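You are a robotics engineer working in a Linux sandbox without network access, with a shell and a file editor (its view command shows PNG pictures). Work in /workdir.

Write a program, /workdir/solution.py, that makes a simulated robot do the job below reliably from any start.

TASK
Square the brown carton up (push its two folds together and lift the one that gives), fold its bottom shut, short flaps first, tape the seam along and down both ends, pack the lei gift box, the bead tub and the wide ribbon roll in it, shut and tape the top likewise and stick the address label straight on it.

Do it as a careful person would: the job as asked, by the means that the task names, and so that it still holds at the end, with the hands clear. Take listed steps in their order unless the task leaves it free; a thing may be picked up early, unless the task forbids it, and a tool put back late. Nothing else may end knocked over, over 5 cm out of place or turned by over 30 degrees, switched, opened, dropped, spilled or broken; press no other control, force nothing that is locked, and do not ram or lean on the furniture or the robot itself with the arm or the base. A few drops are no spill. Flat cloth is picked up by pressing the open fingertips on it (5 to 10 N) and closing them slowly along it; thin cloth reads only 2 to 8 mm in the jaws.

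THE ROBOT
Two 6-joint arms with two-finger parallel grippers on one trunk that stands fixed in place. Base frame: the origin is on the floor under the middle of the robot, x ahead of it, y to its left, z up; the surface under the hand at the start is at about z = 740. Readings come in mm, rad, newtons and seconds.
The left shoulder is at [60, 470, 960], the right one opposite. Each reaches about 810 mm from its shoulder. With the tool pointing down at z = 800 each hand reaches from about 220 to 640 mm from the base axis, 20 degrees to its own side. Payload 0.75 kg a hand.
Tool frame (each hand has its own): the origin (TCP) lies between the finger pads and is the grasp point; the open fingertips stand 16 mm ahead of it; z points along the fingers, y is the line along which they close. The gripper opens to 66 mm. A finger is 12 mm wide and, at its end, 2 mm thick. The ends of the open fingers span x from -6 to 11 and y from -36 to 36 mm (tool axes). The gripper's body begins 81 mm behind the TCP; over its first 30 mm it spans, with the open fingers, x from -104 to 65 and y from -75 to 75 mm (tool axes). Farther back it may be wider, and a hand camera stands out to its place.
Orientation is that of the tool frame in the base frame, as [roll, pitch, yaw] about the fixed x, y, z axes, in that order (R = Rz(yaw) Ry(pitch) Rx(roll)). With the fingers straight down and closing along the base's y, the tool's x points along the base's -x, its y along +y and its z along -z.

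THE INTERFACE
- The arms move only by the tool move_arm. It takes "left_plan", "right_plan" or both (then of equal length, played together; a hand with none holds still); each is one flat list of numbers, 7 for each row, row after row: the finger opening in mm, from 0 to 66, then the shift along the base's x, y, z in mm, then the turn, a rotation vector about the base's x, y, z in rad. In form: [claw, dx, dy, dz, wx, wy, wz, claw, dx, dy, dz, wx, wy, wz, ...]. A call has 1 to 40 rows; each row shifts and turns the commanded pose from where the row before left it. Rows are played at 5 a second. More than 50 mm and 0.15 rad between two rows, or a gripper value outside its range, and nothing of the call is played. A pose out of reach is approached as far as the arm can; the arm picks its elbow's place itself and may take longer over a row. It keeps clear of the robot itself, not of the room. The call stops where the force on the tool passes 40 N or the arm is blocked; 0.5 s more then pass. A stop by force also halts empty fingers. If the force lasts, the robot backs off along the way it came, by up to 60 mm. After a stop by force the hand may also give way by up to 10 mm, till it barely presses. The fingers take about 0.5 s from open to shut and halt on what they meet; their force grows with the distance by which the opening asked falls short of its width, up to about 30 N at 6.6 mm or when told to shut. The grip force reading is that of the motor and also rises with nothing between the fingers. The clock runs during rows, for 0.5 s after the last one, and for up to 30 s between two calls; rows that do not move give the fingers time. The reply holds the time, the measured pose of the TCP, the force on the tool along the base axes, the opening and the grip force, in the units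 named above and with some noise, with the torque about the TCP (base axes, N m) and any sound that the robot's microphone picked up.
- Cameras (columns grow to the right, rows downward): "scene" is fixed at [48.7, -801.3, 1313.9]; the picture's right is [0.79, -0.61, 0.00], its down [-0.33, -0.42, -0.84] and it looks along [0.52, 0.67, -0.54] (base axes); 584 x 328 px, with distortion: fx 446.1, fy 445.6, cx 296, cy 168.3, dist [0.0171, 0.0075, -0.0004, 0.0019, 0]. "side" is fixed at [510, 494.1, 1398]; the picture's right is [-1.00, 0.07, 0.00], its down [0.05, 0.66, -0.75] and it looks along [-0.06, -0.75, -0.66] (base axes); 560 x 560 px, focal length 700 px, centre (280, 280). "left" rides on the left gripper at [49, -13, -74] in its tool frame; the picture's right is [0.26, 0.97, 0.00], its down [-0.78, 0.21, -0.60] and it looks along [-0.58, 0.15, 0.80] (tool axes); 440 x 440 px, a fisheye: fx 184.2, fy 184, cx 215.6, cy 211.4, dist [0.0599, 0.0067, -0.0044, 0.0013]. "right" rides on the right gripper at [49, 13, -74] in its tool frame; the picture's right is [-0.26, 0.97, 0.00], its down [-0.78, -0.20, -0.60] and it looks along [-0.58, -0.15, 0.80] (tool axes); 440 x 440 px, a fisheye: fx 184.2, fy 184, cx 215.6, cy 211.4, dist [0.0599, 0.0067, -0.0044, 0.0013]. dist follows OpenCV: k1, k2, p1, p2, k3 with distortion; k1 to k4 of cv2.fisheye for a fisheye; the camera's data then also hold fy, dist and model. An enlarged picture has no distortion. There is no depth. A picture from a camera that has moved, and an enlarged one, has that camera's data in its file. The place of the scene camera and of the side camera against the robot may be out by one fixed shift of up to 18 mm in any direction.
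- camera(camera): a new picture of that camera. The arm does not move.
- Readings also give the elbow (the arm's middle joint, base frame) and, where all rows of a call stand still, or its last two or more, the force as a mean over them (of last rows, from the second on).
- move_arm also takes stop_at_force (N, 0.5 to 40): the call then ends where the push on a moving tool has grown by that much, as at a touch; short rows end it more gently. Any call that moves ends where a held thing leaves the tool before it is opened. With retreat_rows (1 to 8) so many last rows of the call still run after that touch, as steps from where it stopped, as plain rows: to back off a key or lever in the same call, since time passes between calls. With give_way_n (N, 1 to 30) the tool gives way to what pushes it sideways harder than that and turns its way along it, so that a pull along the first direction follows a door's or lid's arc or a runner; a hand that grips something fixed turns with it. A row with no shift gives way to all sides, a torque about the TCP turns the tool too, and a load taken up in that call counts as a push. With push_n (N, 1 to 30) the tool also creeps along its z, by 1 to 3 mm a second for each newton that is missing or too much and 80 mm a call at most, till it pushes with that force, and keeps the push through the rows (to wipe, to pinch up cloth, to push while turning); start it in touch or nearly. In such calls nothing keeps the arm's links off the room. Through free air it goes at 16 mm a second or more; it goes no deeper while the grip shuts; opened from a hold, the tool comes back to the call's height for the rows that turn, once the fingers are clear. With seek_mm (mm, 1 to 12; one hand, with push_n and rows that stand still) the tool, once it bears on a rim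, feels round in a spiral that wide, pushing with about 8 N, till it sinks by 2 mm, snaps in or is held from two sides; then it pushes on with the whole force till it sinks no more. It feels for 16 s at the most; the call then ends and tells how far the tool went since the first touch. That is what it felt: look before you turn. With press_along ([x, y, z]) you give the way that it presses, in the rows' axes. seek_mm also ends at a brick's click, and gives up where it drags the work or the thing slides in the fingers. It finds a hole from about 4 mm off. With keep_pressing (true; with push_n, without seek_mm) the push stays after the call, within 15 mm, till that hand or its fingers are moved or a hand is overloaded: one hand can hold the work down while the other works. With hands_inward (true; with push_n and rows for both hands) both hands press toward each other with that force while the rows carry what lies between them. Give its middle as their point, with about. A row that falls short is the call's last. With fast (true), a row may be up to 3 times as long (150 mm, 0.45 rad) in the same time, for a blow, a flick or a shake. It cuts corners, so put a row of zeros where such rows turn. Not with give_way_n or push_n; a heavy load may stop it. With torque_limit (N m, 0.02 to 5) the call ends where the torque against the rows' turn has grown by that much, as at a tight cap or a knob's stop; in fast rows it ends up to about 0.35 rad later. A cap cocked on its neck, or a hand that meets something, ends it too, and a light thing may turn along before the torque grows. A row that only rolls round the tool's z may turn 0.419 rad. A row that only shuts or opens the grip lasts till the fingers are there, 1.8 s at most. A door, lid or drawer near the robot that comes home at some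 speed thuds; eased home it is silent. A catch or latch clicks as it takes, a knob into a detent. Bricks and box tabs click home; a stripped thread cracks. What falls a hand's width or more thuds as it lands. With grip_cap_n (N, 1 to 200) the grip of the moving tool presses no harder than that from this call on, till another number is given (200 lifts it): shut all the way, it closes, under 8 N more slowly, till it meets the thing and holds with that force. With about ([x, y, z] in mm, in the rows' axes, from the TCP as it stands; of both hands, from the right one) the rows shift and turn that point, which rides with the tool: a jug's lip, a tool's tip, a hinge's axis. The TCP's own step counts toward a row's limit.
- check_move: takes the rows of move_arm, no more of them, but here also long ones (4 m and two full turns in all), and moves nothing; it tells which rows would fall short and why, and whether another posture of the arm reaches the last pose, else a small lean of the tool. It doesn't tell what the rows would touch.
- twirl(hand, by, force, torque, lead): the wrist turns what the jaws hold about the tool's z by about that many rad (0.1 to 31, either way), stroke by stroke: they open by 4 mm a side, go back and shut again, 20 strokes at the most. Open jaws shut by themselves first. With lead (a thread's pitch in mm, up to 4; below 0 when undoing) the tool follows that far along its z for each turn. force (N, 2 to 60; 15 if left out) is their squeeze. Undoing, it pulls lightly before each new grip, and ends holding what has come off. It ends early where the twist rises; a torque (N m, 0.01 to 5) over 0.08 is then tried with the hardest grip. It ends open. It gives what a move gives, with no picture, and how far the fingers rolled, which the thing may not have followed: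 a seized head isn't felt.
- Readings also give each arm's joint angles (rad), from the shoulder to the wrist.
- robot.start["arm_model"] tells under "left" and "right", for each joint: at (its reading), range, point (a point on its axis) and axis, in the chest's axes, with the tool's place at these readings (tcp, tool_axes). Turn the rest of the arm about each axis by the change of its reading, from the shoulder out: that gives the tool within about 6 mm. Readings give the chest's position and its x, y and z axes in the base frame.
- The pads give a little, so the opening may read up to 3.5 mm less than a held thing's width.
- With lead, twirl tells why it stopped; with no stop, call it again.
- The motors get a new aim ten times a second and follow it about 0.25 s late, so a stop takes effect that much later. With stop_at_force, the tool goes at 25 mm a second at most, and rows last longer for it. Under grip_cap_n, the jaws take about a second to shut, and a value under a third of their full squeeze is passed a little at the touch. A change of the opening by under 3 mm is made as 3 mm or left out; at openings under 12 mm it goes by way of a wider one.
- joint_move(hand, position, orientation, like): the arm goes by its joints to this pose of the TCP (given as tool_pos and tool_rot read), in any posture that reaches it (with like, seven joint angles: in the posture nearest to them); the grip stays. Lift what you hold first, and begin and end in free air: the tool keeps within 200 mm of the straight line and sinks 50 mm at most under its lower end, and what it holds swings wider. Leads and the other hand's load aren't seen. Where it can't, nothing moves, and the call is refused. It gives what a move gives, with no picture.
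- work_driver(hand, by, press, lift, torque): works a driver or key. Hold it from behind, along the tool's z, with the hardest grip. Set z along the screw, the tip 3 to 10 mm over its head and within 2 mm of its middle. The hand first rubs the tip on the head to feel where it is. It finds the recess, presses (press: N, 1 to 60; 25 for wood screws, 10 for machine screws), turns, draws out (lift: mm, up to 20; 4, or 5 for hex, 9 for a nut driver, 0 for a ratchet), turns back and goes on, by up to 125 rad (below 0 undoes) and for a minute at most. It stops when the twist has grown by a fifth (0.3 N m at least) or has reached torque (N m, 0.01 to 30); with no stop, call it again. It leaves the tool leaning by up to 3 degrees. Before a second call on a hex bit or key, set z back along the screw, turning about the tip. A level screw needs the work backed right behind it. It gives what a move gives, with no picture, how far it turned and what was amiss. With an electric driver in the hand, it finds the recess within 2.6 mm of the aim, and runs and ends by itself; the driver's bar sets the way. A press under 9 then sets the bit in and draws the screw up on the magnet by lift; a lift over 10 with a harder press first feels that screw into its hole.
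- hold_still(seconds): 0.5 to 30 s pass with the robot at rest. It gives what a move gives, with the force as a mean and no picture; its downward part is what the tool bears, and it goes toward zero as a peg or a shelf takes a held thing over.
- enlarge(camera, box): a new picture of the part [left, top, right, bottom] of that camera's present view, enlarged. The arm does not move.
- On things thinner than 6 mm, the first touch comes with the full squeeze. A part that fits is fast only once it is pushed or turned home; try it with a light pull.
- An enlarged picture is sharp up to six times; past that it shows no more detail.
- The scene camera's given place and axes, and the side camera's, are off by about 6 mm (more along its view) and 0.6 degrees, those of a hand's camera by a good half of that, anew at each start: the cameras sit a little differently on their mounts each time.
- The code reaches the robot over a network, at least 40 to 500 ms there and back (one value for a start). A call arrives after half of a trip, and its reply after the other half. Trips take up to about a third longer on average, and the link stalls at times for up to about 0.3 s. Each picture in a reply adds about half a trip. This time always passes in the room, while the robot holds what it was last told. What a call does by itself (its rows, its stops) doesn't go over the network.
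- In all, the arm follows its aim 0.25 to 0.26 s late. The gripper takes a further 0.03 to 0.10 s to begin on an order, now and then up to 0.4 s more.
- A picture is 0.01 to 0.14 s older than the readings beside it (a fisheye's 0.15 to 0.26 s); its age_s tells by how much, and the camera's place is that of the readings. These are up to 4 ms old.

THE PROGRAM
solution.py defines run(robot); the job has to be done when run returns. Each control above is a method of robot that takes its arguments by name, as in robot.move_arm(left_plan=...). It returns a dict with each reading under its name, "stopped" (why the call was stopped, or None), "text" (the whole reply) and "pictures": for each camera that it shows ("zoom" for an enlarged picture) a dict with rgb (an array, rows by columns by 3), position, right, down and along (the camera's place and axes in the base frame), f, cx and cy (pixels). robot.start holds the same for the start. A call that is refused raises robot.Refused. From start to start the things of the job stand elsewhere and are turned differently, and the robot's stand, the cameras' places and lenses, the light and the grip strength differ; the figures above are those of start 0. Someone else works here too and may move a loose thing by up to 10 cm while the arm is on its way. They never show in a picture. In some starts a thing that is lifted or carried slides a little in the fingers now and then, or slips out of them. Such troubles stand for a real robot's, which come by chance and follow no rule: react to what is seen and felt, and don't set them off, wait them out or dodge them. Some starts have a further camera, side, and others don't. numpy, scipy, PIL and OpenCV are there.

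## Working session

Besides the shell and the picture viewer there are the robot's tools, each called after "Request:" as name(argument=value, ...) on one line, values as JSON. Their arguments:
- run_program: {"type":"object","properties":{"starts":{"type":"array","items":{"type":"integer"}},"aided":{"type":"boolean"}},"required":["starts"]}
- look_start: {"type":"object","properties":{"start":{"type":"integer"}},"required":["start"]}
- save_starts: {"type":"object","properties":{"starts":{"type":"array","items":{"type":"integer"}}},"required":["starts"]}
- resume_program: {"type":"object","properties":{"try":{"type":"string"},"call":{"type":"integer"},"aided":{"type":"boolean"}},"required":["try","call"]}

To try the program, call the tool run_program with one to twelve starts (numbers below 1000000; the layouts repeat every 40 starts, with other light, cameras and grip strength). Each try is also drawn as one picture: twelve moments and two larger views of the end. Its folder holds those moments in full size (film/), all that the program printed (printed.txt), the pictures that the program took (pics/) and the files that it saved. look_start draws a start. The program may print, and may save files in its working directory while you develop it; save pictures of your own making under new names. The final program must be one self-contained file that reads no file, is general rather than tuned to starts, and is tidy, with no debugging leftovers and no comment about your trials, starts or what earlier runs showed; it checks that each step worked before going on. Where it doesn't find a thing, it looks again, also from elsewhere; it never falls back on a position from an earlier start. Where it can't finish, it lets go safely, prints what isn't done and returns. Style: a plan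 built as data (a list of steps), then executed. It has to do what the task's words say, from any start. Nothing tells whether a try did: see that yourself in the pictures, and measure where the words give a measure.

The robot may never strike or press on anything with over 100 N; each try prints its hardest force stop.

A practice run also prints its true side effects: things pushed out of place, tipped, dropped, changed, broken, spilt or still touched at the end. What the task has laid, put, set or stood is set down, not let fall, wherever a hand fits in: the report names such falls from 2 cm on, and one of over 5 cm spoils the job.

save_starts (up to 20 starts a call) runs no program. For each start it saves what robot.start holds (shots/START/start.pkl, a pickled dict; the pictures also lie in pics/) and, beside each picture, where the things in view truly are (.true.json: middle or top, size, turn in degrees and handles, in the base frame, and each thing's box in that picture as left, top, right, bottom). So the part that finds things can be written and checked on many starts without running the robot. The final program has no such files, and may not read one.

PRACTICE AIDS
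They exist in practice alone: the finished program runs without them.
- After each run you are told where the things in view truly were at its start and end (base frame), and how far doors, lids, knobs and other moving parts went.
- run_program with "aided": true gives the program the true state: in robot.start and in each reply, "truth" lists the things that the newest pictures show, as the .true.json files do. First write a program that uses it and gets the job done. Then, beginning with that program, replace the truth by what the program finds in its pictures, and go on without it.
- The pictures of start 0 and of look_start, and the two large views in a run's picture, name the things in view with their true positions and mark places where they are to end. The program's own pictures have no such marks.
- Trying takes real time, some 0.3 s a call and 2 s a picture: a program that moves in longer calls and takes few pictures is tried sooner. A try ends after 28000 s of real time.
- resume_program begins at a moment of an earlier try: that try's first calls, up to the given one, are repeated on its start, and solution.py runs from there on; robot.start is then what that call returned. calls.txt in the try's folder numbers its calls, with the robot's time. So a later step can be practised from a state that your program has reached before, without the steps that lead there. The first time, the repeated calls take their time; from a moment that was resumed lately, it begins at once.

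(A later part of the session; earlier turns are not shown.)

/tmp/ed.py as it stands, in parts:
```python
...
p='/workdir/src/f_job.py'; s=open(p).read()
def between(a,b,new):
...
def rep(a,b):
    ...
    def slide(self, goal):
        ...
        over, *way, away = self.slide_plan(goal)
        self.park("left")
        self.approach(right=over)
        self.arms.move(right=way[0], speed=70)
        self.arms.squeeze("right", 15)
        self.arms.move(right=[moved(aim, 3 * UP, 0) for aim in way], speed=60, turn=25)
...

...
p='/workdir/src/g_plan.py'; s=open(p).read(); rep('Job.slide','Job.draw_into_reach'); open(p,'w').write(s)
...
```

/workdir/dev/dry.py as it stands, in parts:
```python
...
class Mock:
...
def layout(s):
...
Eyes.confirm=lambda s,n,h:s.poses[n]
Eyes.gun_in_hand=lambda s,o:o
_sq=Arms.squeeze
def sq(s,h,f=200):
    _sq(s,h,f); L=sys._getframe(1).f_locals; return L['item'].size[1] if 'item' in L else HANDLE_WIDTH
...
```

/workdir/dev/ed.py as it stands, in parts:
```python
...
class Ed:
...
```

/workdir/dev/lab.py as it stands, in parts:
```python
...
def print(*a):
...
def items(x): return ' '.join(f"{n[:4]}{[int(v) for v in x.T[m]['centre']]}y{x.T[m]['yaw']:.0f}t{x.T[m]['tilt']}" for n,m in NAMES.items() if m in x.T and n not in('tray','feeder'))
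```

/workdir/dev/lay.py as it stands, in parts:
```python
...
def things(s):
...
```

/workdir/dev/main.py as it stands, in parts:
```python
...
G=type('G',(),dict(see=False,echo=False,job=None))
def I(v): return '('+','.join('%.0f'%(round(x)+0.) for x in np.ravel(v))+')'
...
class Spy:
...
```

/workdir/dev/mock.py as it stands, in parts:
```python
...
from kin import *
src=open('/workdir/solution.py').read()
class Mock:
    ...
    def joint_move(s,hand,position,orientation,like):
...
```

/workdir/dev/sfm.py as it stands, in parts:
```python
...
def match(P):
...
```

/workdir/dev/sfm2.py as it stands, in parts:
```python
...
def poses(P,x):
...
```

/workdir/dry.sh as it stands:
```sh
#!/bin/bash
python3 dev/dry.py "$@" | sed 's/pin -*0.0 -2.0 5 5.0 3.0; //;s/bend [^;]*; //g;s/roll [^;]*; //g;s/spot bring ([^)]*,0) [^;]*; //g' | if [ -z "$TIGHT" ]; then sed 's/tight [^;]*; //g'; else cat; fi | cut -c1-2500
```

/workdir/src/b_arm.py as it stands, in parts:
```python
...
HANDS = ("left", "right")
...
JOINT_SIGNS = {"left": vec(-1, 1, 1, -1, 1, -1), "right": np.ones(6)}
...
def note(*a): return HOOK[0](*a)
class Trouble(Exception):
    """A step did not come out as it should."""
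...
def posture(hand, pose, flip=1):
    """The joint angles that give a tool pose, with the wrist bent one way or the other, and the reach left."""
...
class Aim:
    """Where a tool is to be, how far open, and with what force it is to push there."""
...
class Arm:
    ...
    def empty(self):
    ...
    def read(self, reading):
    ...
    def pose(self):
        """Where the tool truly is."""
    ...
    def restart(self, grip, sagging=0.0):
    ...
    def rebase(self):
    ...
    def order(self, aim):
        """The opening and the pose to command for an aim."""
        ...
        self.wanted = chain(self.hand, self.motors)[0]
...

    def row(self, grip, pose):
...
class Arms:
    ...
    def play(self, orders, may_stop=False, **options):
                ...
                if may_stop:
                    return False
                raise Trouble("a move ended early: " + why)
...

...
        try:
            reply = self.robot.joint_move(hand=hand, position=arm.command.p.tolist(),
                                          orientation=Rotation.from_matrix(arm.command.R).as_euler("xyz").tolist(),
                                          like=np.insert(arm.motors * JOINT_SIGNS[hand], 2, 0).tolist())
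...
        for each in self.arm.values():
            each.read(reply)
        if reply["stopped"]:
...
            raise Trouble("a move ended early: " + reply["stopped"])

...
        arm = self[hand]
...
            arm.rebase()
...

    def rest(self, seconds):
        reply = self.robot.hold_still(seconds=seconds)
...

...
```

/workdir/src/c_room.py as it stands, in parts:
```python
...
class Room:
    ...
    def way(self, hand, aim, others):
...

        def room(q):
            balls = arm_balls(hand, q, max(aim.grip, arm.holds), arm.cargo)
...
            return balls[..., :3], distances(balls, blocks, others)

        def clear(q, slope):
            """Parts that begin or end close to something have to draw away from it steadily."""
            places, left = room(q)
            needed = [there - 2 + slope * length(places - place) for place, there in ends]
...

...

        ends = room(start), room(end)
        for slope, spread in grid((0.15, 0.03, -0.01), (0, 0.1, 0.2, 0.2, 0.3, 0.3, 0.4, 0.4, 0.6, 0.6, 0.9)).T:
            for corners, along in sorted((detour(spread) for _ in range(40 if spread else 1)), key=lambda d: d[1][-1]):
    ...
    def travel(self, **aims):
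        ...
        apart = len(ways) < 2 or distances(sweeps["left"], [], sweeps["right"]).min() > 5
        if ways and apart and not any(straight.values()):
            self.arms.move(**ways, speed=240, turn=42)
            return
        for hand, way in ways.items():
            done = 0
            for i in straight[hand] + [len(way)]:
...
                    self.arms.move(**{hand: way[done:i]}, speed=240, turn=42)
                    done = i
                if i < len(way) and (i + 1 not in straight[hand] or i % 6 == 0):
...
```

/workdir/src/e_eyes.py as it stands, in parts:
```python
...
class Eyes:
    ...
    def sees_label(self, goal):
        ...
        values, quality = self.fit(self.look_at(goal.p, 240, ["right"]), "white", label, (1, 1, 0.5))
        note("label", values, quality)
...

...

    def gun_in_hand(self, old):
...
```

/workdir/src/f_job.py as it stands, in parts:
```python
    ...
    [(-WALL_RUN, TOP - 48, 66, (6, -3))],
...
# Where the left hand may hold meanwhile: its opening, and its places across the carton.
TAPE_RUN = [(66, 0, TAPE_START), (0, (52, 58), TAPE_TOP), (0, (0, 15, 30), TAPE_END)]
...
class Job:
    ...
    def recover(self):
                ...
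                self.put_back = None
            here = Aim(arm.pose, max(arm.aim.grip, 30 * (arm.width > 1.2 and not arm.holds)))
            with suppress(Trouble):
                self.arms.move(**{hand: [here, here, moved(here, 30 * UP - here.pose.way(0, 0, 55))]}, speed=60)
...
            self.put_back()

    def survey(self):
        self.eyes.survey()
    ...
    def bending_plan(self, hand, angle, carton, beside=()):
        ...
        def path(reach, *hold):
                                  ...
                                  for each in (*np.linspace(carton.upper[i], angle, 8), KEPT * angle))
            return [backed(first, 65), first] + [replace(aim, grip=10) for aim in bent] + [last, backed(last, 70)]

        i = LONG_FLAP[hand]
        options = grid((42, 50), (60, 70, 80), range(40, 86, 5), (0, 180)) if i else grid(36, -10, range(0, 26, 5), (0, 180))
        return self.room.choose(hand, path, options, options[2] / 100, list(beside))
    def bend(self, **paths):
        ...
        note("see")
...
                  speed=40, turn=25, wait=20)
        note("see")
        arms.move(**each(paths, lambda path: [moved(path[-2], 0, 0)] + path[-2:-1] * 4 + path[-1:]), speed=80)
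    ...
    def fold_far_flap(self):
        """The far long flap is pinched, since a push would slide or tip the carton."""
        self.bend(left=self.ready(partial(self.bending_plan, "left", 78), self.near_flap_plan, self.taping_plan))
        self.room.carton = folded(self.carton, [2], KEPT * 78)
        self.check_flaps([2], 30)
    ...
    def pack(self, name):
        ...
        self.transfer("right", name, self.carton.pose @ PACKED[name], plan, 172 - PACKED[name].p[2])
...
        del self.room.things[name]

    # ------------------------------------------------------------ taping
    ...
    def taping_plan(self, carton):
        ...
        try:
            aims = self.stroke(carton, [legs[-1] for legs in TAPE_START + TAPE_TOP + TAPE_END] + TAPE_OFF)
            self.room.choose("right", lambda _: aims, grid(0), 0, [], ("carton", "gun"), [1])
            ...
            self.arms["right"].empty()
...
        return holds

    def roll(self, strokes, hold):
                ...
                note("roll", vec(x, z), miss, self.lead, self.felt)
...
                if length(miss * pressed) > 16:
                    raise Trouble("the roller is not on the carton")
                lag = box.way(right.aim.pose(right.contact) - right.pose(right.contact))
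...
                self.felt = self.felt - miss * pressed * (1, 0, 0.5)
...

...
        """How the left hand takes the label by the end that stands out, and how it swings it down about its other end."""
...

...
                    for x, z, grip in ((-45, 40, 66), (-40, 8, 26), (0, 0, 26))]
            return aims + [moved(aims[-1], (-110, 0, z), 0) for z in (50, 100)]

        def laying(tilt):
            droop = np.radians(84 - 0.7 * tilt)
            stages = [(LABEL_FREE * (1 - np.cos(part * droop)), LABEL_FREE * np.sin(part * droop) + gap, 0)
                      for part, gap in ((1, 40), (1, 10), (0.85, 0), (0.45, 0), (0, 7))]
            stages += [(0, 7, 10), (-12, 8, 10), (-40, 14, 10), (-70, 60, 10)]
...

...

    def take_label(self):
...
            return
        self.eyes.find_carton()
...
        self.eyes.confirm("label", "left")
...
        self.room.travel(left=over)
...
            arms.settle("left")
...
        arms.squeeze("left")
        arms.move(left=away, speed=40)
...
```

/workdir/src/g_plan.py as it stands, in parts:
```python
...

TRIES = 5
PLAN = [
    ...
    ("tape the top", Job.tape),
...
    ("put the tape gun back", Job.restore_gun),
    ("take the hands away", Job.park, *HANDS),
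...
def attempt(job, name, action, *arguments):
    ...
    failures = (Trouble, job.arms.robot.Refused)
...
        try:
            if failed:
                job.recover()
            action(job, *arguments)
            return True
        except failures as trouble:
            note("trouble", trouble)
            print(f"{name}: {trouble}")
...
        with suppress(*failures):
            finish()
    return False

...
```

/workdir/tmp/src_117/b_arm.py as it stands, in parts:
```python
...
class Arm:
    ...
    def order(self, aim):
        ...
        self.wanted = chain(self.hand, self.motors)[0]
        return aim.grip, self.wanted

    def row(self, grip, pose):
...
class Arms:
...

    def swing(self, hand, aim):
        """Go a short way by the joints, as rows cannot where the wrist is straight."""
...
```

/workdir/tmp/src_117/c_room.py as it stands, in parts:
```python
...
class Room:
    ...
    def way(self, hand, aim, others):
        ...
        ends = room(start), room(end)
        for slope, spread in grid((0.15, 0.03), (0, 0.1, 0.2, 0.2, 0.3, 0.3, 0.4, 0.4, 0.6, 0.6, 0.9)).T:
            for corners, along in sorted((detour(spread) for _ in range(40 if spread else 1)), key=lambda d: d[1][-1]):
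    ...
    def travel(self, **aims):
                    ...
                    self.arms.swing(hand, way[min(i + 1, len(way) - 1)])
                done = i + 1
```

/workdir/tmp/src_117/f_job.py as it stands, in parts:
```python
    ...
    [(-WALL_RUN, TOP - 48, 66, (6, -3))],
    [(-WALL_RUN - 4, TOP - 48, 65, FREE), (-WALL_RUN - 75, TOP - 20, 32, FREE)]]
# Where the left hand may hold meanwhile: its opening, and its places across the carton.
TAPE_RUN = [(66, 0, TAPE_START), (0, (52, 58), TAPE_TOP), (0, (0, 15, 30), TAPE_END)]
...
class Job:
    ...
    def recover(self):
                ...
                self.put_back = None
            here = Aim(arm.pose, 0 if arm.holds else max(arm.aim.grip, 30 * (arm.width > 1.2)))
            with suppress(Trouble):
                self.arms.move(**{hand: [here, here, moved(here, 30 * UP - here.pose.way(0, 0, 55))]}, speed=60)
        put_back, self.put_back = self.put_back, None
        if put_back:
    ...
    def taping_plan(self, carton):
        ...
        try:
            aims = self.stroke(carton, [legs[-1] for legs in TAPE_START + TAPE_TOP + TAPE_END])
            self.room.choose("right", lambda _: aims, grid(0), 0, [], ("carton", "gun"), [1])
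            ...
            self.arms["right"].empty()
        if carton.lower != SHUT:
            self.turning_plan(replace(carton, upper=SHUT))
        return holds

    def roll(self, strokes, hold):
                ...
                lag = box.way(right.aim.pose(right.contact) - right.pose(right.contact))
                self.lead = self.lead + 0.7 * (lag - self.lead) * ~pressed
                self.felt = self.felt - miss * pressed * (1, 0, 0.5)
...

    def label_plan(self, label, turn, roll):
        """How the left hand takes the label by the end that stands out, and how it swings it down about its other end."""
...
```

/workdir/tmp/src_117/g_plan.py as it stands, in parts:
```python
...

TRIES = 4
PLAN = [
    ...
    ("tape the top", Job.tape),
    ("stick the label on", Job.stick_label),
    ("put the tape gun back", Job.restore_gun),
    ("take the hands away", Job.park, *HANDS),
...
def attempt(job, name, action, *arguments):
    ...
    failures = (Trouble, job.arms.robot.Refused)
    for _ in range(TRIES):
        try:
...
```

View /workdir/tmp/m.png

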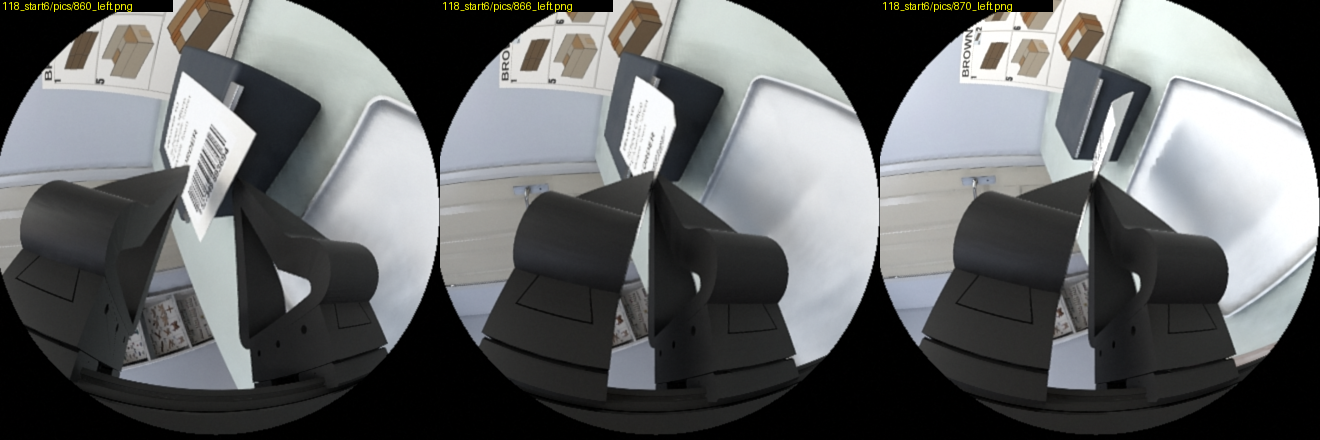

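```bash
cd /workdir && cat > tmp/e1.py <<'EOF'
from ed import *
with Ed('b_arm') as e:
    e.rep('''        return aim.grip, self.wanted
''','''        return 0 if self.holds else aim.grip, self.wanted
''')
    e.between('    def swing(self, hand, aim):','    def rest(self, seconds):','''    def swing(self, hand, aims):
        """Go a short way by the joints, as rows hardly can where the wrist is straight."""
        arm, before = self[hand], dict(vars(self[hand]))
        arm.command = arm.order(aims[-1])[1]
        try:
            reply = self.robot.joint_move(hand=hand, position=arm.command.p.tolist(),
                                          orientation=Rotation.from_matrix(arm.command.R).as_euler("xyz").tolist(),
                                          like=np.insert(arm.motors * JOINT_SIGNS[hand], 2, 0).tolist())
        except self.robot.Refused:
            note("refused", hand)
            vars(arm).update(before)
            return self.move(**{hand: aims}, speed=120, turn=20)
        for each in self.arm.values():
            each.read(reply)
        if reply["stopped"]:
            arm.restart(arm.aim.grip)
            raise Trouble("a move ended early: " + reply["stopped"])

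    def check_posture(self, hand):
        arm = self[hand]
        if np.abs(arm.joints + arm.offset - arm.q).max() > 0.3:
            arm.rebase()
            raise Trouble(f"the {hand} arm has not come to its place")

''')
with Ed('c_room') as e:
    e.rep('''            balls[..., 3] = np.maximum(balls[..., 3], 10)
            return''','''            balls[..., 3] = np.maximum(balls[..., 3], 10) + 30 * (abs(q[..., 4:5]) < 0.25) * (q.ndim > 1)
            return''')
    e.rep('''grid((0.15, 0.03), (0, 0.1,''','''grid((0.15, 0.03, -0.01), (0, 0.1,''')
    e.between('''        if ways and apart and not any(straight.values()):''','''                done = i + 1
''','''        if ways and apart and not any(straight.values()):
            self.arms.move(**ways, speed=240, turn=42)
            return
        for hand, way in ways.items():
            done = 0
            for i in straight[hand] + [len(way)]:
                if i > done and i - 1 not in straight[hand]:
                    self.arms.move(**{hand: way[done:i]}, speed=240, turn=42)
                    done = i
                if i < len(way) and (i + 1 not in straight[hand] or i % 6 == 0):
                    self.arms.swing(hand, way[min(done, i):i + 2])
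                    done = i + 2
            self.arms.check_posture(hand)
@@''')
    e.rep('''@@                done = i + 1
''','')
with Ed('e_eyes') as e:
    e.rep('''        note("label", values, quality)
        return quality > 0.5
''','''        note("label", values, quality)
        return quality > 0.5 and abs(values[2]) < 10

    def feeder_light(self):
        """How bright the place is where the label lies on its feeder."""
        view, = self.snap("left")
        places = self.poses["label"](*grid(range(0, 50, 8), range(-24, 25, 8)), 0)
        return np.median(view.sample(self.tint(view)[1], places[None]))
''')
with Ed('f_job') as e:
    e.rep('''    [(-WALL_RUN - 4, TOP - 48, 65, FREE), (-WALL_RUN - 75, TOP - 20, 32, FREE)]]
''','''    [(-WALL_RUN - 6, TOP - 48, 65, FREE)]]
TAPE_OFF = [(-WALL_RUN - 75, TOP - 20, 32, FREE)]
''')
    e.between('''        put_back, self.put_back = self.put_back, None''','''    def survey(self):''','''        if self.put_back:
            self.park(*(hand for hand in HANDS if not self.arms[hand].holds))
            self.put_back()

''')
    e.rep('''Aim(arm.pose, 0 if arm.holds else max(arm.aim.grip, 30 * (arm.width > 1.2)))''','''Aim(arm.pose, max(arm.aim.grip, 30 * (arm.width > 1.2 and not arm.holds)))''')
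    e.rep('''[replace(aim, grip=0, push=-5 * UP) for aim in bent]''','''[replace(aim, grip=10) for aim in bent]''')
    e.rep('''grid((42, 50), (60, 70), range(40, 86, 5)''','''grid((42, 50), (60, 70, 80), range(40, 86, 5)''')
    e.rep('''        arms.move(**each(paths, lambda path: [replace(path[2], pose=path[1].pose)] + path[2:-2]), speed=40, turn=25, wait=20)
''','''        arms.move(**each(paths, lambda path: [replace(aim, grip=0, push=-5 * UP) for aim in path[1:-2]]),
                  speed=40, turn=25, wait=20)
''')
    e.rep('''        self.eyes.locate(self.eyes.snap("right"), name, self.eyes.poses[name])
        del self.room.things[name]
''','''        seen = self.eyes.locate(self.eyes.snap("right"), name, self.eyes.poses[name])
        note("packed", seen)
        del self.room.things[name]
''')
    e.rep('''TAPE_START + TAPE_TOP + TAPE_END])''','''TAPE_START + TAPE_TOP + TAPE_END] + TAPE_OFF)''')
    e.rep('''        if carton.lower != SHUT:
            self.turning_plan(replace(carton, upper=SHUT))
''','''        (self.label_plan if carton.lower == SHUT else self.turning_plan)(replace(carton, upper=SHUT))
''')
    e.rep('''                if length(miss * pressed) > 16:
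                    raise Trouble("the roller is not on the carton")
''','''                if length(right.contact - self.gun_hanging(ROLLER)) > 45:
                    raise Trouble("the gun has slid in the fingers")
                if length(miss * pressed) > 16:
                    raise Trouble("the roller is not on the carton")
''')
    e.rep('''self.lead = self.lead + 0.7 * (lag - self.lead) * ~pressed''','''self.lead = np.clip(self.lead + 0.7 * (lag - self.lead) * ~pressed, -14, 14)''')
    e.rep('''        self.park("left")
        self.put_back()
''','''        self.park("left")
        self.arms.move(right=self.stroke(self.carton, TAPE_OFF), speed=55, turn=28)
        self.put_back()
''')
    s=e.s; i=s.index('    def label_plan(self, label, turn, roll):')
    e.s=s[:i]+'''    def label_plan(self, carton):
        """How the left hand takes the label by the end that stands out, and how it swings it down about its other end."""
        def pinch(frame, grip, way):
            return Aim(frame @ placed(TIP, vec(LABEL[0] / 2 - LABEL_FREE, 0, 0), lean(*way)), grip, carton=carton)

        def taking(*way):
            aims = [pinch(self.eyes.poses["label"] @ Frame((x, 0, z)), grip, way)
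                    for x, z, grip in ((-45, 40, 66), (-40, 8, 26), (0, 0, 26))]
            return aims + [moved(aims[-1], (-110, 0, z), 0) for z in (50, 100)]

        def laying(tilt):
            droop = np.radians(84 - 0.7 * tilt)
            stages = [(LABEL_FREE * (1 - np.cos(part * droop)), LABEL_FREE * np.sin(part * droop) + gap, 0)
                      for part, gap in ((1, 40), (1, 10), (0.85, 0), (0.45, 0), (0, 7))]
            stages += [(0, 7, 10), (-12, 8, 10), (-40, 14, 10), (-70, 60, 10)]
            return [pinch(carton.pose @ LABELLED @ Frame(points(x, 0, z)), grip, (turn, tilt, roll)) for x, z, grip in stages]

        ways, tilts = grid(range(-35, 36, 5), range(55, 71, 3), (90, -90)), grid(range(43, 68, 3))
        take = self.room.choose("left", taking, ways, (abs(ways[0]) + abs(ways[1] - 64)) / 12, [], ("label",))
        turn, _, roll = self.room.chosen
        return take, self.room.choose("left", laying, tilts, abs(tilts[0] - 64) / 12, [])

    def take_label(self):
        arms, left = self.arms, self.arms["left"]
        if left.holds:
            return
        self.eyes.find_carton()
        self.room.travel(right=PARKED["right"], left=self.label_plan(self.carton)[0][0])
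        self.eyes.confirm("label", "left")
        (over, before, pinch, *away), self.label_way = self.label_plan(self.carton)
        self.room.travel(left=over)
        for aim, speed in ((before, 80), (pinch, 40)):
            arms.move(left=aim, speed=speed)
            arms.settle("left")
        light = self.eyes.feeder_light()
        arms.squeeze("left")
        arms.move(left=away, speed=40)
        note("light", 100 * light, 100 * self.eyes.feeder_light())
        if self.eyes.feeder_light() > 0.85 * light:
            raise Trouble("the label is still on its backing")
        hanging = left.aim.pose(TIP) + self.eyes.poses["label"].way((35, 65), 0, (-15, -50))
        left.cargo, left.holds = np.c_[left.aim.pose.inverse()(hanging), (35, 35)], 0.1

    def lay_label(self):
        """Lay the label on free end first; the right hand holds it down while the left lets go."""
        arms, way = self.arms, self.label_way
        if not arms["left"].holds:
            return
        self.room.travel(right=PARKED["right"], left=way[0])
        arms.move(left=way[1])
        arms.settle("left")
        arms.move(left=way[2:5], speed=30, wait=1)
        note("see")
        over, *pressing, off = self.dabbing_plan(0)
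        self.room.travel(right=over)
        arms.move(right=pressing[:-1], speed=50)
        arms["left"].empty()
        arms.move(left=way[5:6] * 5 + way[6:], speed=30)
        arms.move(right=[pressing[-1], off], speed=50)

    def dabbing_plan(self, *places):
        def path(tilt, roll):
            aims = [Aim(self.carton.pose @ LABELLED @ touching(vec(x, 0, 0), lean(180, tilt, roll), -UP), 44, -6 * UP)
                    for x in places]
            dabs = [[moved(aim, 15 * UP), moved(aim, 0), aim, aim, aim, moved(aim, 15 * UP)] for aim in aims]
            return [moved(aims[0], 40 * UP), *sum(dabs, []), moved(aims[-1], 40 * UP)]

        return self.room.choose("right", path, grid((10, 20, 30), (0, 180)))

    def press_label(self):
        over, *dabs = self.dabbing_plan(45, 20, -22, -46)
        self.room.travel(right=over)
        self.arms.move(right=dabs, speed=50)
        self.park("left")
        if not self.eyes.sees_label(self.carton.pose @ LABELLED):
            raise Trouble("the label does not lie straight")
'''
with Ed('g_plan') as e:
    e.rep('TRIES = 4','TRIES = 5')
    e.rep('''    ("stick the label on", Job.stick_label),
''','''    ("take the label off its backing", Job.take_label),
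    ("lay it on the carton", Job.lay_label),
    ("press it on", Job.press_label),
''')
    e.between('''    for _ in range(TRIES):''','''    return False''','''    for failed in range(TRIES):
        try:
            if failed:
                job.recover()
            action(job, *arguments)
            return True
        except failures as trouble:
            note("trouble", trouble)
            print(f"{name}: {trouble}")
    for finish in (job.recover, partial(job.park, *HANDS)):
        with suppress(*failures):
            finish()
''')
EOF
cat dev/ed.py; PYTHONPATH=dev python3 tmp/e1.py && sed -n '/def travel/,$p' src/c_room.py
```

```text
"""with Ed('f_job') as e: e.rep(a,b); e.between(a,b,new)"""
class Ed:
    def __init__(s,n): s.p=f'/workdir/{n}' if '.' in n else f'/workdir/src/{n}.py'; s.s=open(s.p).read()
    def __enter__(s): return s
    def __exit__(s,t,*a):
        if t is None: open(s.p,'w').write(s.s)
    def rep(s,a,b,n=1): assert s.s.count(a)==n,(a,s.s.count(a)); s.s=s.s.replace(a,b)
    def between(s,a,b,new): assert s.s.count(a)==1,a; i=s.s.index(a); j=s.s.index(b,i) if b else len(s.s); s.s=s.s[:i]+new+s.s[j:]
    def travel(self, **aims):
        """Bring the hands to their aims, together where their ways lie apart."""
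        ways, sweeps = {}, {}
        free = lambda hand: distances(self.balls(hand, aims[hand]), [], self.balls(OTHER[hand])).min()
        order = sorted(aims, key=free, reverse=True)
        if len(order) == 2 and free(order[0]) < 15:
            self.travel(**{order[1]: PARKED[order[1]]})
        for hand in order:
            arm, other = self.arms[hand], OTHER[hand]
            qs = self.way(hand, aims[hand], self.balls(other, aims[other] if other in ways else None))
            ways[hand] = [Aim(chain(hand, q)[0], aims[hand].grip, q=q) for q in qs]
            sweeps[hand] = arm_balls(hand, np.vstack([arm.q, qs[::-2]]), 66, arm.cargo).reshape(-1, 4)
        straight = {hand: [i for i, aim in enumerate(way) if abs(aim.q[4]) < 0.22] for hand, way in ways.items()}
        apart = len(ways) < 2 or distances(sweeps["left"], [], sweeps["right"]).min() > 5
        if ways and apart and not any(straight.values()):
            self.arms.move(**ways, speed=240, turn=42)
            return
        for hand, way in ways.items():
            done = 0
            for i in straight[hand] + [len(way)]:
                if i > done and i - 1 not in straight[hand]:
                    self.arms.move(**{hand: way[done:i]}, speed=240, turn=42)
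                    done = i
                if i < len(way) and (i + 1 not in straight[hand] or i % 6 == 0):
                    self.arms.swing(hand, way[min(done, i):i + 2])
                    done = i + 2
            self.arms.check_posture(hand)
```

```bash
cd /workdir && PYTHONPATH=dev python3 - <<'EOF'
from ed import *
with Ed('c_room') as e:
    e.rep(' * (q.ndim > 1)','')
    e.rep('0.03, -0.01)','0.03, 0)')
with Ed('dev/dry.py') as e:
    e.rep("Eyes.gun_in_hand=lambda s,o:o\n","Eyes.gun_in_hand=lambda s,o:o\nEyes.feeder_light=lambda s:0.5+0.5*(s.arms['left'].aim.grip>0)\n")
EOF
cat > build.py <<'EOF'
"""src/*.py -> one file"""
import re,sys,glob
HEAD='''"""Erects, tapes, packs, closes and labels a carton with two arms.

The hand cameras calibrate the arms and find the things. PLAN, at the end, lists the steps;
each of them looks first, checks its result, and is begun anew if it has not worked.
Lengths are in mm, forces in N, and angles in degrees unless they are a joint's.
"""
import re
from contextlib import contextmanager, suppress
from dataclasses import dataclass, field, replace
from functools import cache, partial

import cv2
import numpy as np
from scipy.spatial.distance import cdist
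from scipy.spatial.transform import Rotation
'''
parts=[]
for f in sorted(glob.glob('/workdir/src/?_*.py')):
    L=[l for l in open(f).read().split('\n') if not re.match(r'(from|import) ',l) and 'note(' not in l]
    parts.append('\n'.join(L).strip('\n'))
s=re.sub(r'\n{4,}','\n\n\n',HEAD+'\n'+'\n\n\n'.join(parts)+'\n')
compile(s,'s','exec'); open(sys.argv[1] if len(sys.argv)>1 else '/workdir/solution.py','w').write(s); print(s.count('\n'),'lines')
EOF
python3 build.py tmp/built.py && python3 -c "import sys; sys.path.insert(0,'tmp'); import built"; time ./dry.sh 11 13 0 6
```

```text
2040 lines
#### 11
[1] [2] spot bring (455,-270,-105,1) s0.0 1s; [3] spot bring (460,-275,-80,1) s2.6 1s; noway right (335,-414,856) (8,-10,164,-15,-19,16) {'robot': (6, 62), 'arm': (6, 62)}; noway right (326,-340,1039) (26,-31,128,0,53,0) {}; TROUBLE the right arm finds no free way ['stand_on_end:438', 'bring:261', 'find_carton:312', 'look_at:111', 'travel:276', 'way:90', 'way:265']; ABORT; 
#### 13
[1] [2] spot bring (455,-250,-67,1) s0.0 1s; spot bring (420,-280,-110,1) s7.8 8s; [3] spot bring (460,-250,-80,1) s2.0 1s; noway right (335,-389,856) (18,-9,163,6,-19,3) {'robot': (6, 62), 'arm': (6, 62)}; noway right (329,-322,1039) (29,-28,126,0,52,0) {}; TROUBLE the right arm finds no free way ['stand_on_end:438', 'bring:261', 'find_carton:312', 'look_at:111', 'travel:276', 'way:90', 'way:265']; ABORT; 
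#### 0
[1] [2] spot bring (445,-270,-106,1) s0.0 0s; [3] spot bring (460,-225,-70,1) s1.4 2s; spot carry (370,-170,-56) s2.1 7s; [4] lag 0.0 0.0; lag 0.0 0.0; [5] spot bring (360,-200,-56,1) s5.5 33s; [6] [7] cam (322,-85,169) (94,30,0,220); [8] spot carry (380,-250,-70) s3.5 2s; spot carry (380,-250,-80) s2.3 2s; [9] spot bring (380,-210,-50,1) s2.5 4s; [10] spot bring (400,-240,-53,1) s1.5 4s; packed True; [11] packed True; [12] packed True; [13] spot bring (390,-190,-53,1) s1.3 2s; lag 0.0 0.0; lag 0.0 0.0; [14] [15] spot bring (360,-190,-44,1) s1.7 19s; [16] cam (322,-85,169) (106,30,0,220); [17] light 100.0 50.0; [18] [19] [20] [21] END t1453 07:12; 
#### 6
[1] [2] spot bring (450,-230,-106,1) s4.6 14s; [3] spot bring (440,-250,-70,1) s1.5 2s; spot carry (370,-170,-59) s1.9 5s; [4] lag 0.0 0.0; lag 0.0 0.0; [5] spot bring (360,-200,-56,1) s5.3 31s; [6] [7] cam (322,-85,169) (94,30,0,220); [8] spot carry (380,-275,-70) s3.6 2s; spot carry (380,-275,-70) s2.4 1s; [9] spot bring (380,-220,-50,1) s2.6 4s; [10] spot bring (430,-260,-53,1) s1.5 9s; packed True; [11] packed True; [12] packed True; [13] spot bring (390,-190,-53,1) s1.2 3s; lag 0.0 0.0; lag 0.0 0.0; [14] [15] spot bring (370,-170,-44,1) s1.7 17s; [16] cam (322,-85,169) (106,30,0,220); [17] light 100.0 50.0; [18] [19] [20] [21] END t1431 07:12; 
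real	2m51.009s
user	5m20.995s
sys	0m0.353s
```

```bash
cd /workdir && PYTHONPATH=dev python3 - <<'EOF'
from ed import *
with Ed('c_room') as e:
    e.rep('def room(q):','def room(q, wide=0):')
    e.rep('+ 30 * (abs(q','+ wide * (abs(q')
    e.rep('places, left = room(q)','places, left = room(q, 200 * slope)')
EOF
cut -d' ' -f2- /tmp/dry0/log.txt | grep -v 'roll (' | sed 's/  */ /g' | cut -c1-120 | sed -n 8,80p; cat dev/spots.py
```

```text
 tight inside_plan left (95,70,52,20) 1 (42,14,0,-1)
== 3 stand it bottom up t381 07:09
 spot bring (460,-225,-70,1) s1.4 2s
 spot bring (460,-225,-70,0) s1.1 0s
 spot carry (370,-170,-56) s2.1 7s
== 4 fold the bottom's short flaps t452 07:10
 spot bring (370,-170,-56,0) s1.3 0s
 lag 0.0 0.0
 spot bring (370,-170,-56,0) s1.3 0s
 lag 0.0 0.0
== 5 fold the bottom's far long flap t511 07:10
 spot bring (360,-200,-56,1) s5.5 33s
 spot bring (360,-200,-56,0) s5.5 16s
 tight bending_plan left (50,80,85,0) -1 (152,20,23,-4)
== 6 fold the bottom's near long flap t572 07:10
 spot bring (360,-200,-56,0) s3.1 6s
== 7 tape the bottom t596 07:10
 spot bring (360,-200,-56,0) s2.8 3s
 tight carry_plan right (40,0,0,0) 1 (55,95,1,29)
cam (322,-85,169) (94,30,0,220)
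== 8 turn the carton over t730 07:11
 spot carry (380,-250,-70) s3.5 2s
 spot carry (380,-250,-80) s2.3 2s
 tight carry_plan left (20,-20,90,9) -1 (110,26,6,1)
 tight carry_plan right (20,-20,90,9) 1 (81,74,2,11)
== 9 bend the long flaps out of the way t816 07:11
 spot bring (380,-210,-50,1) s2.5 4s
 spot bring (380,-210,-50,0) s2.5 0s
 tight bending_plan left (42,70,85,0) -1 (138,28,10,-4)
== 10 pack the lei gift box t880 07:11
 spot bring (400,-240,-53,1) s1.5 4s
 spot bring (400,-240,-53,0) s1.5 0s
 tight transfer_plan right (90,12,20,0) 1 (152,12,28,1)
 tight transfer_plan right (90,12,20,0) 1 (152,12,28,1)
 packed True
== 11 pack the ribbon roll t955 07:11
 spot bring (400,-240,-53,0) s0.4 0s
 packed True
== 12 pack the bead tub t990 07:11
 spot bring (400,-240,-53,0) s0.8 0s
 packed True
== 13 fold the top's short flaps t1025 07:11
 spot bring (390,-190,-53,1) s1.3 2s
 spot bring (390,-190,-53,0) s1.3 0s
 lag 0.0 0.0
 spot bring (390,-190,-53,0) s1.3 0s
 lag 0.0 0.0
== 14 fold the top's far long flap t1111 07:11
 spot bring (390,-190,-53,0) s7.1 20s
 tight bending_plan left (50,80,85,0) -1 (137,29,12,-4)
== 15 fold the top's near long flap t1150 07:11
 spot bring (360,-190,-44,1) s1.7 19s
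 spot bring (360,-190,-44,0) s1.7 1s
== 16 tape the top t1197 07:12
 spot bring (360,-190,-44,0) s1.3 1s
cam (322,-85,169) (106,30,0,220)
== 17 take the label off its backing t1343 07:12
 light 100.0 50.0
== 18 lay it on the carton t1370 07:12
== 19 press it on t1403 07:12
== 20 put the tape gun back t1432 07:12
== 21 take the hands away t1450 07:12
END t1453 07:12
"""which work spots suit which skill (empty table)"""
from dry import *
Room.travel=lambda s,**a:[s.arms[h].order(x) for h,x in a.items()]
def mv(s,**k):
    for h in HANDS:
        if k.get(h):
            a=k[h][-1] if isinstance(k[h],list) else k[h]; s[h].aim=replace(a,pose=a.pose or s[h].aim.pose)
Arms.move=mv; Arms.settle=lambda *a,**k:0; Arms.squeeze=lambda *a:21.8; Eyes.find_carton=lambda s:0; Job.bend=lambda *a:0; Job.let_go=lambda s,**a:mv(s.arms,**a)
Room.travel=lambda s,**a:mv(s.arms,**a)
REC=[]; Job.bring=lambda *a:0; Room.allow=lambda *a:0
def bear(s,strain,what):
    f=sys._getframe(3); f=f.f_back if f.f_code.co_name[0]=='<' else f
    REC.append((f.f_code.co_name,what[0],s.margins[:3].min(),s.margins.copy(),s.chosen,strain))
Room.bear=bear
def tape(j):
    j.hold_gun(GUN_HELD); j.turning_plan=lambda c:(j.arms["right"].empty(),Job.turning_plan(j,c)); j.taping_plan(j.carton)
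    j.arms['right'].empty()
def pack(j):
    for n in PACKED:
        it=SHAPES[n].parts[0]; j.packing_plan(n,replace(it,pose=Frame((400,-430,760),rot_z(-90))),j.carton)
def at(spot):
    G.spot=True; j,r=layout(20); G.job=j; G.rb=j.arms.robot=Spy(Mock(r)); j.room.things={k:j.room.things[k] for k in('robot','table')}; REC.clear()
    for h in HANDS: j.arms[h].offset=np.zeros(6)
    j.park(*HANDS); c=Carton(Frame(),lower=SHUT if TOPSIDE else (0,0,0,0)); j.room.carton=standing(c,*spot)
    if TOPSIDE: j.open_far_flap(); pack(j)
    j.fold_short_flaps()
    if TOPSIDE: j.raise_far_flap()
    j.fold_long_flaps(); tape(j); return list(REC)
TOPSIDE=int(sys.argv[1]); os.chdir('/tmp/dry20')
if len(sys.argv)>3:
    for k,r in enumerate(at([float(x) for x in sys.argv[2:]])): print(chr(97+k),r[0],r[1],I(r[3]),I(r[4]),'%.1f'%r[5])
else:
  X,Y=range(340,441,20),range(-140,-261,-20)
  for yaw in eval(sys.argv[2]):
    R=mp.Pool(2).map(at,[(x,y,yaw) for y in Y for x in X]); print('yaw',yaw,*X)
    for i,y in enumerate(Y): print(y,*['%-9s'%(''.join(chr(97+k)+str(r[3].argmin()) for k,r in enumerate(rs) if r[5]>=99)[:8] or '%.0f'%sum(r[5] for r in rs)) for rs in R[i*len(X):][:len(X)]])
```

```bash
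cd /workdir && cat > tmp/t1.py <<'EOF'
import sys; sys.path.insert(0,'/workdir/dev')
from dry import *
os.chdir('/tmp/dry0'); G.spot=True; j,r=layout(20); G.job=j; G.rb=j.arms.robot=Spy(Mock(r)); j.room.things={k:j.room.things[k] for k in('robot','table')}
for h in HANDS: j.arms[h].offset=np.zeros(6)
def show(hand,aims):
    print(I(j.room.chosen),I(j.room.margins),aims[0].flip)
    for a in aims:
        b=j.room.balls(hand,a); B=j.room.blocks(a.carton); D=np.array([distances(b,[k]) for k in B]); D=np.where((b[:,3]<6)&(D>0),99,D); k,i=np.unravel_index(D.argmin(),D.shape)
        print('  ',I(a.carton.upper),a.grip,'d%.0f'%D.min(),'blk',k-len(B)+12,I(a.pose.inverse()(b[i,:3])),I(np.degrees(posture(hand,a.pose,a.flip)[0])))
for lower,upper,angle in (((0,)*4,(0,92,0,92),78),(SHUT,(0,0,0,0),-88),(SHUT,(-12,92,-53,92),78)):
    c=standing(Carton(Frame(),lower=lower,upper=upper),380,-190,-53); j.room.strain=0
    show('left',j.bending_plan('left',angle,c))
EOF
python3 tmp/t1.py
```

```text
(50,80,85,0) (151,20,23,-4) -1
   (0,92,0,92) 40 d71 blk 6 (-8,-30,-20) (-63,22,117,-15,-44,10)
   (0,92,0,92) 40 d23 blk 6 (-8,30,-20) (-62,31,101,-14,-37,11)
   (0,92,11,92) 10 d9 blk 6 (-8,-15,-20) (-63,31,100,-19,-38,25)
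   (0,92,22,92) 10 d9 blk 6 (-8,15,-20) (-65,32,99,-23,-39,39)
   (0,92,33,92) 10 d9 blk 6 (-8,15,-20) (-67,33,99,-26,-41,52)
   (0,92,45,92) 10 d9 blk 6 (-8,15,-20) (-68,35,98,-28,-43,65)
   (0,92,56,92) 10 d9 blk 6 (-8,15,-20) (-69,37,97,-29,-45,77)
   (0,92,67,92) 10 d2 blk 7 (6,-15,-20) (-70,38,97,-30,-47,88)
   (0,92,78,92) 10 d-4 blk 3 (-8,-15,-20) (-71,40,96,-30,-50,98)
   (0,92,47,92) 40 d7 blk 7 (6,-30,-20) (-68,35,98,-28,-43,67)
   (0,92,47,92) 40 d63 blk -5 (9,-66,-90) (-72,26,115,-29,-51,65)
(50,70,70,0) (132,5,9,-2) -1
   (0,0,0,0) 40 d46 blk 7 (-8,-30,-20) (-63,25,110,-20,-27,15)
   (0,0,0,0) 40 d-2 blk 7 (6,-30,-20) (-61,37,95,-21,-22,17)
   (0,0,-13,0) 10 d-2 blk 7 (12,-18,-35) (-58,36,96,-1,-22,-13)
   (0,0,-25,0) 10 d5 blk 7 (12,-18,-35) (-54,37,96,16,-26,-39)
   (0,0,-38,0) 10 d6 blk 6 (6,15,-20) (-51,39,96,26,-32,-59)
   (0,0,-50,0) 10 d6 blk 6 (6,15,-20) (-49,42,95,32,-38,-74)
   (0,0,-63,0) 10 d6 blk 6 (-8,15,-20) (-47,45,94,34,-45,-86)
   (0,0,-75,0) 10 d6 blk 6 (6,-15,-20) (-46,49,93,35,-52,-97)
   (0,0,-88,0) 10 d6 blk 6 (6,-15,-20) (-45,54,91,33,-58,-107)
   (0,0,-53,0) 40 d21 blk 6 (-8,-30,-20) (-49,43,95,33,-40,-76)
   (0,0,-53,0) 40 d62 blk 6 (-8,-30,-20) (-45,33,112,33,-47,-73)Traceback (most recent call last):
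  File "/workdir/tmp/t1.py", line 12, in <module>
    show('left',j.bending_plan('left',angle,c))
                ~~~~~~~~~~~~~~^^^^^^^^^^^^^^^^
  File "/workdir/src/f_job.py", line 500, in bending_plan
    return self.room.choose(hand, path, options, options[2] / 100, list(beside))
           ~~~~~~~~~~~~~~~~^^^^^^^^^^^^^^^^^^^^^^^^^^^^^^^^^^^^^^^^^^^^^^^^^^^^^
  File "/workdir/dev/main.py", line 70, in choose
    o=_choose(s,hand,*a,**k)
  File "/workdir/src/c_room.py", line 213, in choose
    self.bear(strains()[best], f"{hand} arm")
    ~~~~~~~~~^^^^^^^^^^^^^^^^^^^^^^^^^^^^^^^^
  File "/workdir/src/c_room.py", line 166, in bear
    raise Trouble(f"the {what} has no room")
b_arm.Trouble: the left arm has no room
```

```bash
cd /workdir && PYTHONPATH=dev python3 - <<'EOF'
from ed import *
with Ed('f_job') as e:
    e.rep('grid((42, 50), (60, 70, 80), range(40, 86, 5)','grid((44, 51, 58), (50, 60, 70, 80), range(40, 86, 5)')
    e.rep('"left", 78)','"left", 72)'); e.rep('KEPT * 78','KEPT * 72')
EOF
sed -i 's/,78)/,72)/g' tmp/t1.py; python3 tmp/t1.py 2>&1 | awk '!/ d[0-9][0-9]/' | head -40
```

```text
(58,80,45,0) (41,17,9,4) 1
   (0,92,10,92) 10 d7 blk 6 (6,15,-20) (-65,31,71,26,37,-23)
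   (0,92,21,92) 10 d7 blk 6 (6,15,-20) (-69,33,69,40,43,-29)
   (0,92,31,92) 10 d7 blk 6 (6,15,-20) (-73,36,66,51,48,-32)
   (0,92,41,92) 10 d7 blk 6 (6,15,-20) (-76,40,64,60,54,-33)
   (0,92,51,92) 10 d7 blk 6 (6,15,-20) (-78,44,62,69,59,-33)
   (0,92,62,92) 10 d4 blk 4 (-76,-13,-103) (-80,49,60,77,64,-33)
   (0,92,72,92) 10 d5 blk 7 (-17,-21,-50) (-82,54,58,84,69,-31)
(58,80,40,0) (59,12,-1,4) 1
   (0,0,0,0) 40 d4 blk 7 (6,-30,-20) (-60,36,74,9,31,-14)
   (0,0,-13,0) 10 d8 blk 7 (6,-15,-20) (-55,36,76,-17,29,6)
   (0,0,-25,0) 10 d8 blk 6 (6,-15,-20) (-50,37,76,-43,32,24)
   (0,0,-38,0) 10 d8 blk 6 (6,-15,-20) (-45,40,76,-62,39,36)
   (0,0,-50,0) 10 d8 blk 6 (6,-15,-20) (-41,44,75,-76,47,42)
   (0,0,-63,0) 10 d8 blk 6 (6,-15,-20) (-38,50,73,-86,56,45)
   (0,0,-75,0) 10 d8 blk 6 (6,-15,-20) (-36,56,70,-95,64,44)
   (0,0,-88,0) 10 d8 blk 6 (6,-15,-20) (-35,64,66,-103,72,42)
(58,80,70,0) (114,6,12,2) -1
   (-12,92,-35,92) 10 d7 blk 6 (-8,15,-20) (-51,37,99,25,-31,-55)
   (-12,92,-17,92) 10 d7 blk 6 (-8,15,-20) (-56,34,98,7,-24,-24)
   (-12,92,1,92) 10 d7 blk 6 (-8,-15,-20) (-62,34,97,-22,-23,18)
   (-12,92,18,92) 10 d7 blk 6 (-8,15,-20) (-67,36,95,-44,-28,53)
   (-12,92,36,92) 10 d7 blk 6 (-8,15,-20) (-71,40,92,-54,-37,77)
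   (-12,92,54,92) 10 d7 blk 6 (-8,15,-20) (-75,45,89,-57,-46,94)
   (-12,92,72,92) 10 d2 blk 7 (6,-15,-20) (-77,51,85,-56,-55,108)
```

```bash
cd /workdir && time ./dry.sh 11 13 | sed 's/lag 0.0 0.0; //g;s/packed True; //g;s/cam [^;]*; //g'; cp tmp/full.py solution.py; cat solution.py
```

```text
#### 11
[1] [2] spot bring (455,-270,-105,1) s0.0 1s; [3] spot bring (460,-275,-80,1) s2.6 2s; spot carry (340,-210,-59) s2.5 12s; [4] [5] [6] [7] [8] spot carry (380,-275,-70) s4.5 5s; spot carry (380,-275,-70) s4.0 1s; near to left ['carry', 'approach'] {'gift box': (15, 35)}; [9] spot bring (360,-270,-44,1) s2.3 7s; [10] [11] [12] [13] spot bring (390,-200,-56,1) s1.2 2s; [14] [15] [16] [17] light 100.0 50.0; [18] [19] [20] [21] END t1313 07:29; 
#### 13
[1] [2] spot bring (455,-250,-67,1) s0.0 1s; spot bring (420,-280,-110,1) s7.8 10s; [3] spot bring (460,-250,-80,1) s2.0 2s; spot carry (390,-160,-71) s1.5 9s; [4] [5] spot bring (390,-180,-53,1) s5.2 23s; [6] [7] [8] spot carry (380,-250,-70) s2.8 3s; spot carry (400,-250,-70) s1.7 1s; [9] spot bring (430,-140,-47,1) s1.2 6s; [10] spot bring (440,-240,-56,1) s1.5 3s; [11] [12] [13] spot bring (410,-180,-56,1) s1.3 2s; [14] [15] [16] [17] light 100.0 50.0; [18] [19] [20] [21] END t1389 07:28; 
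import sys; sys.path.insert(0,'/workdir/dev')
import main
def run(robot): main.go(robot, see=True, until=99, patience=2)
real	2m49.947s
user	5m0.214s
sys	0m0.400s
```

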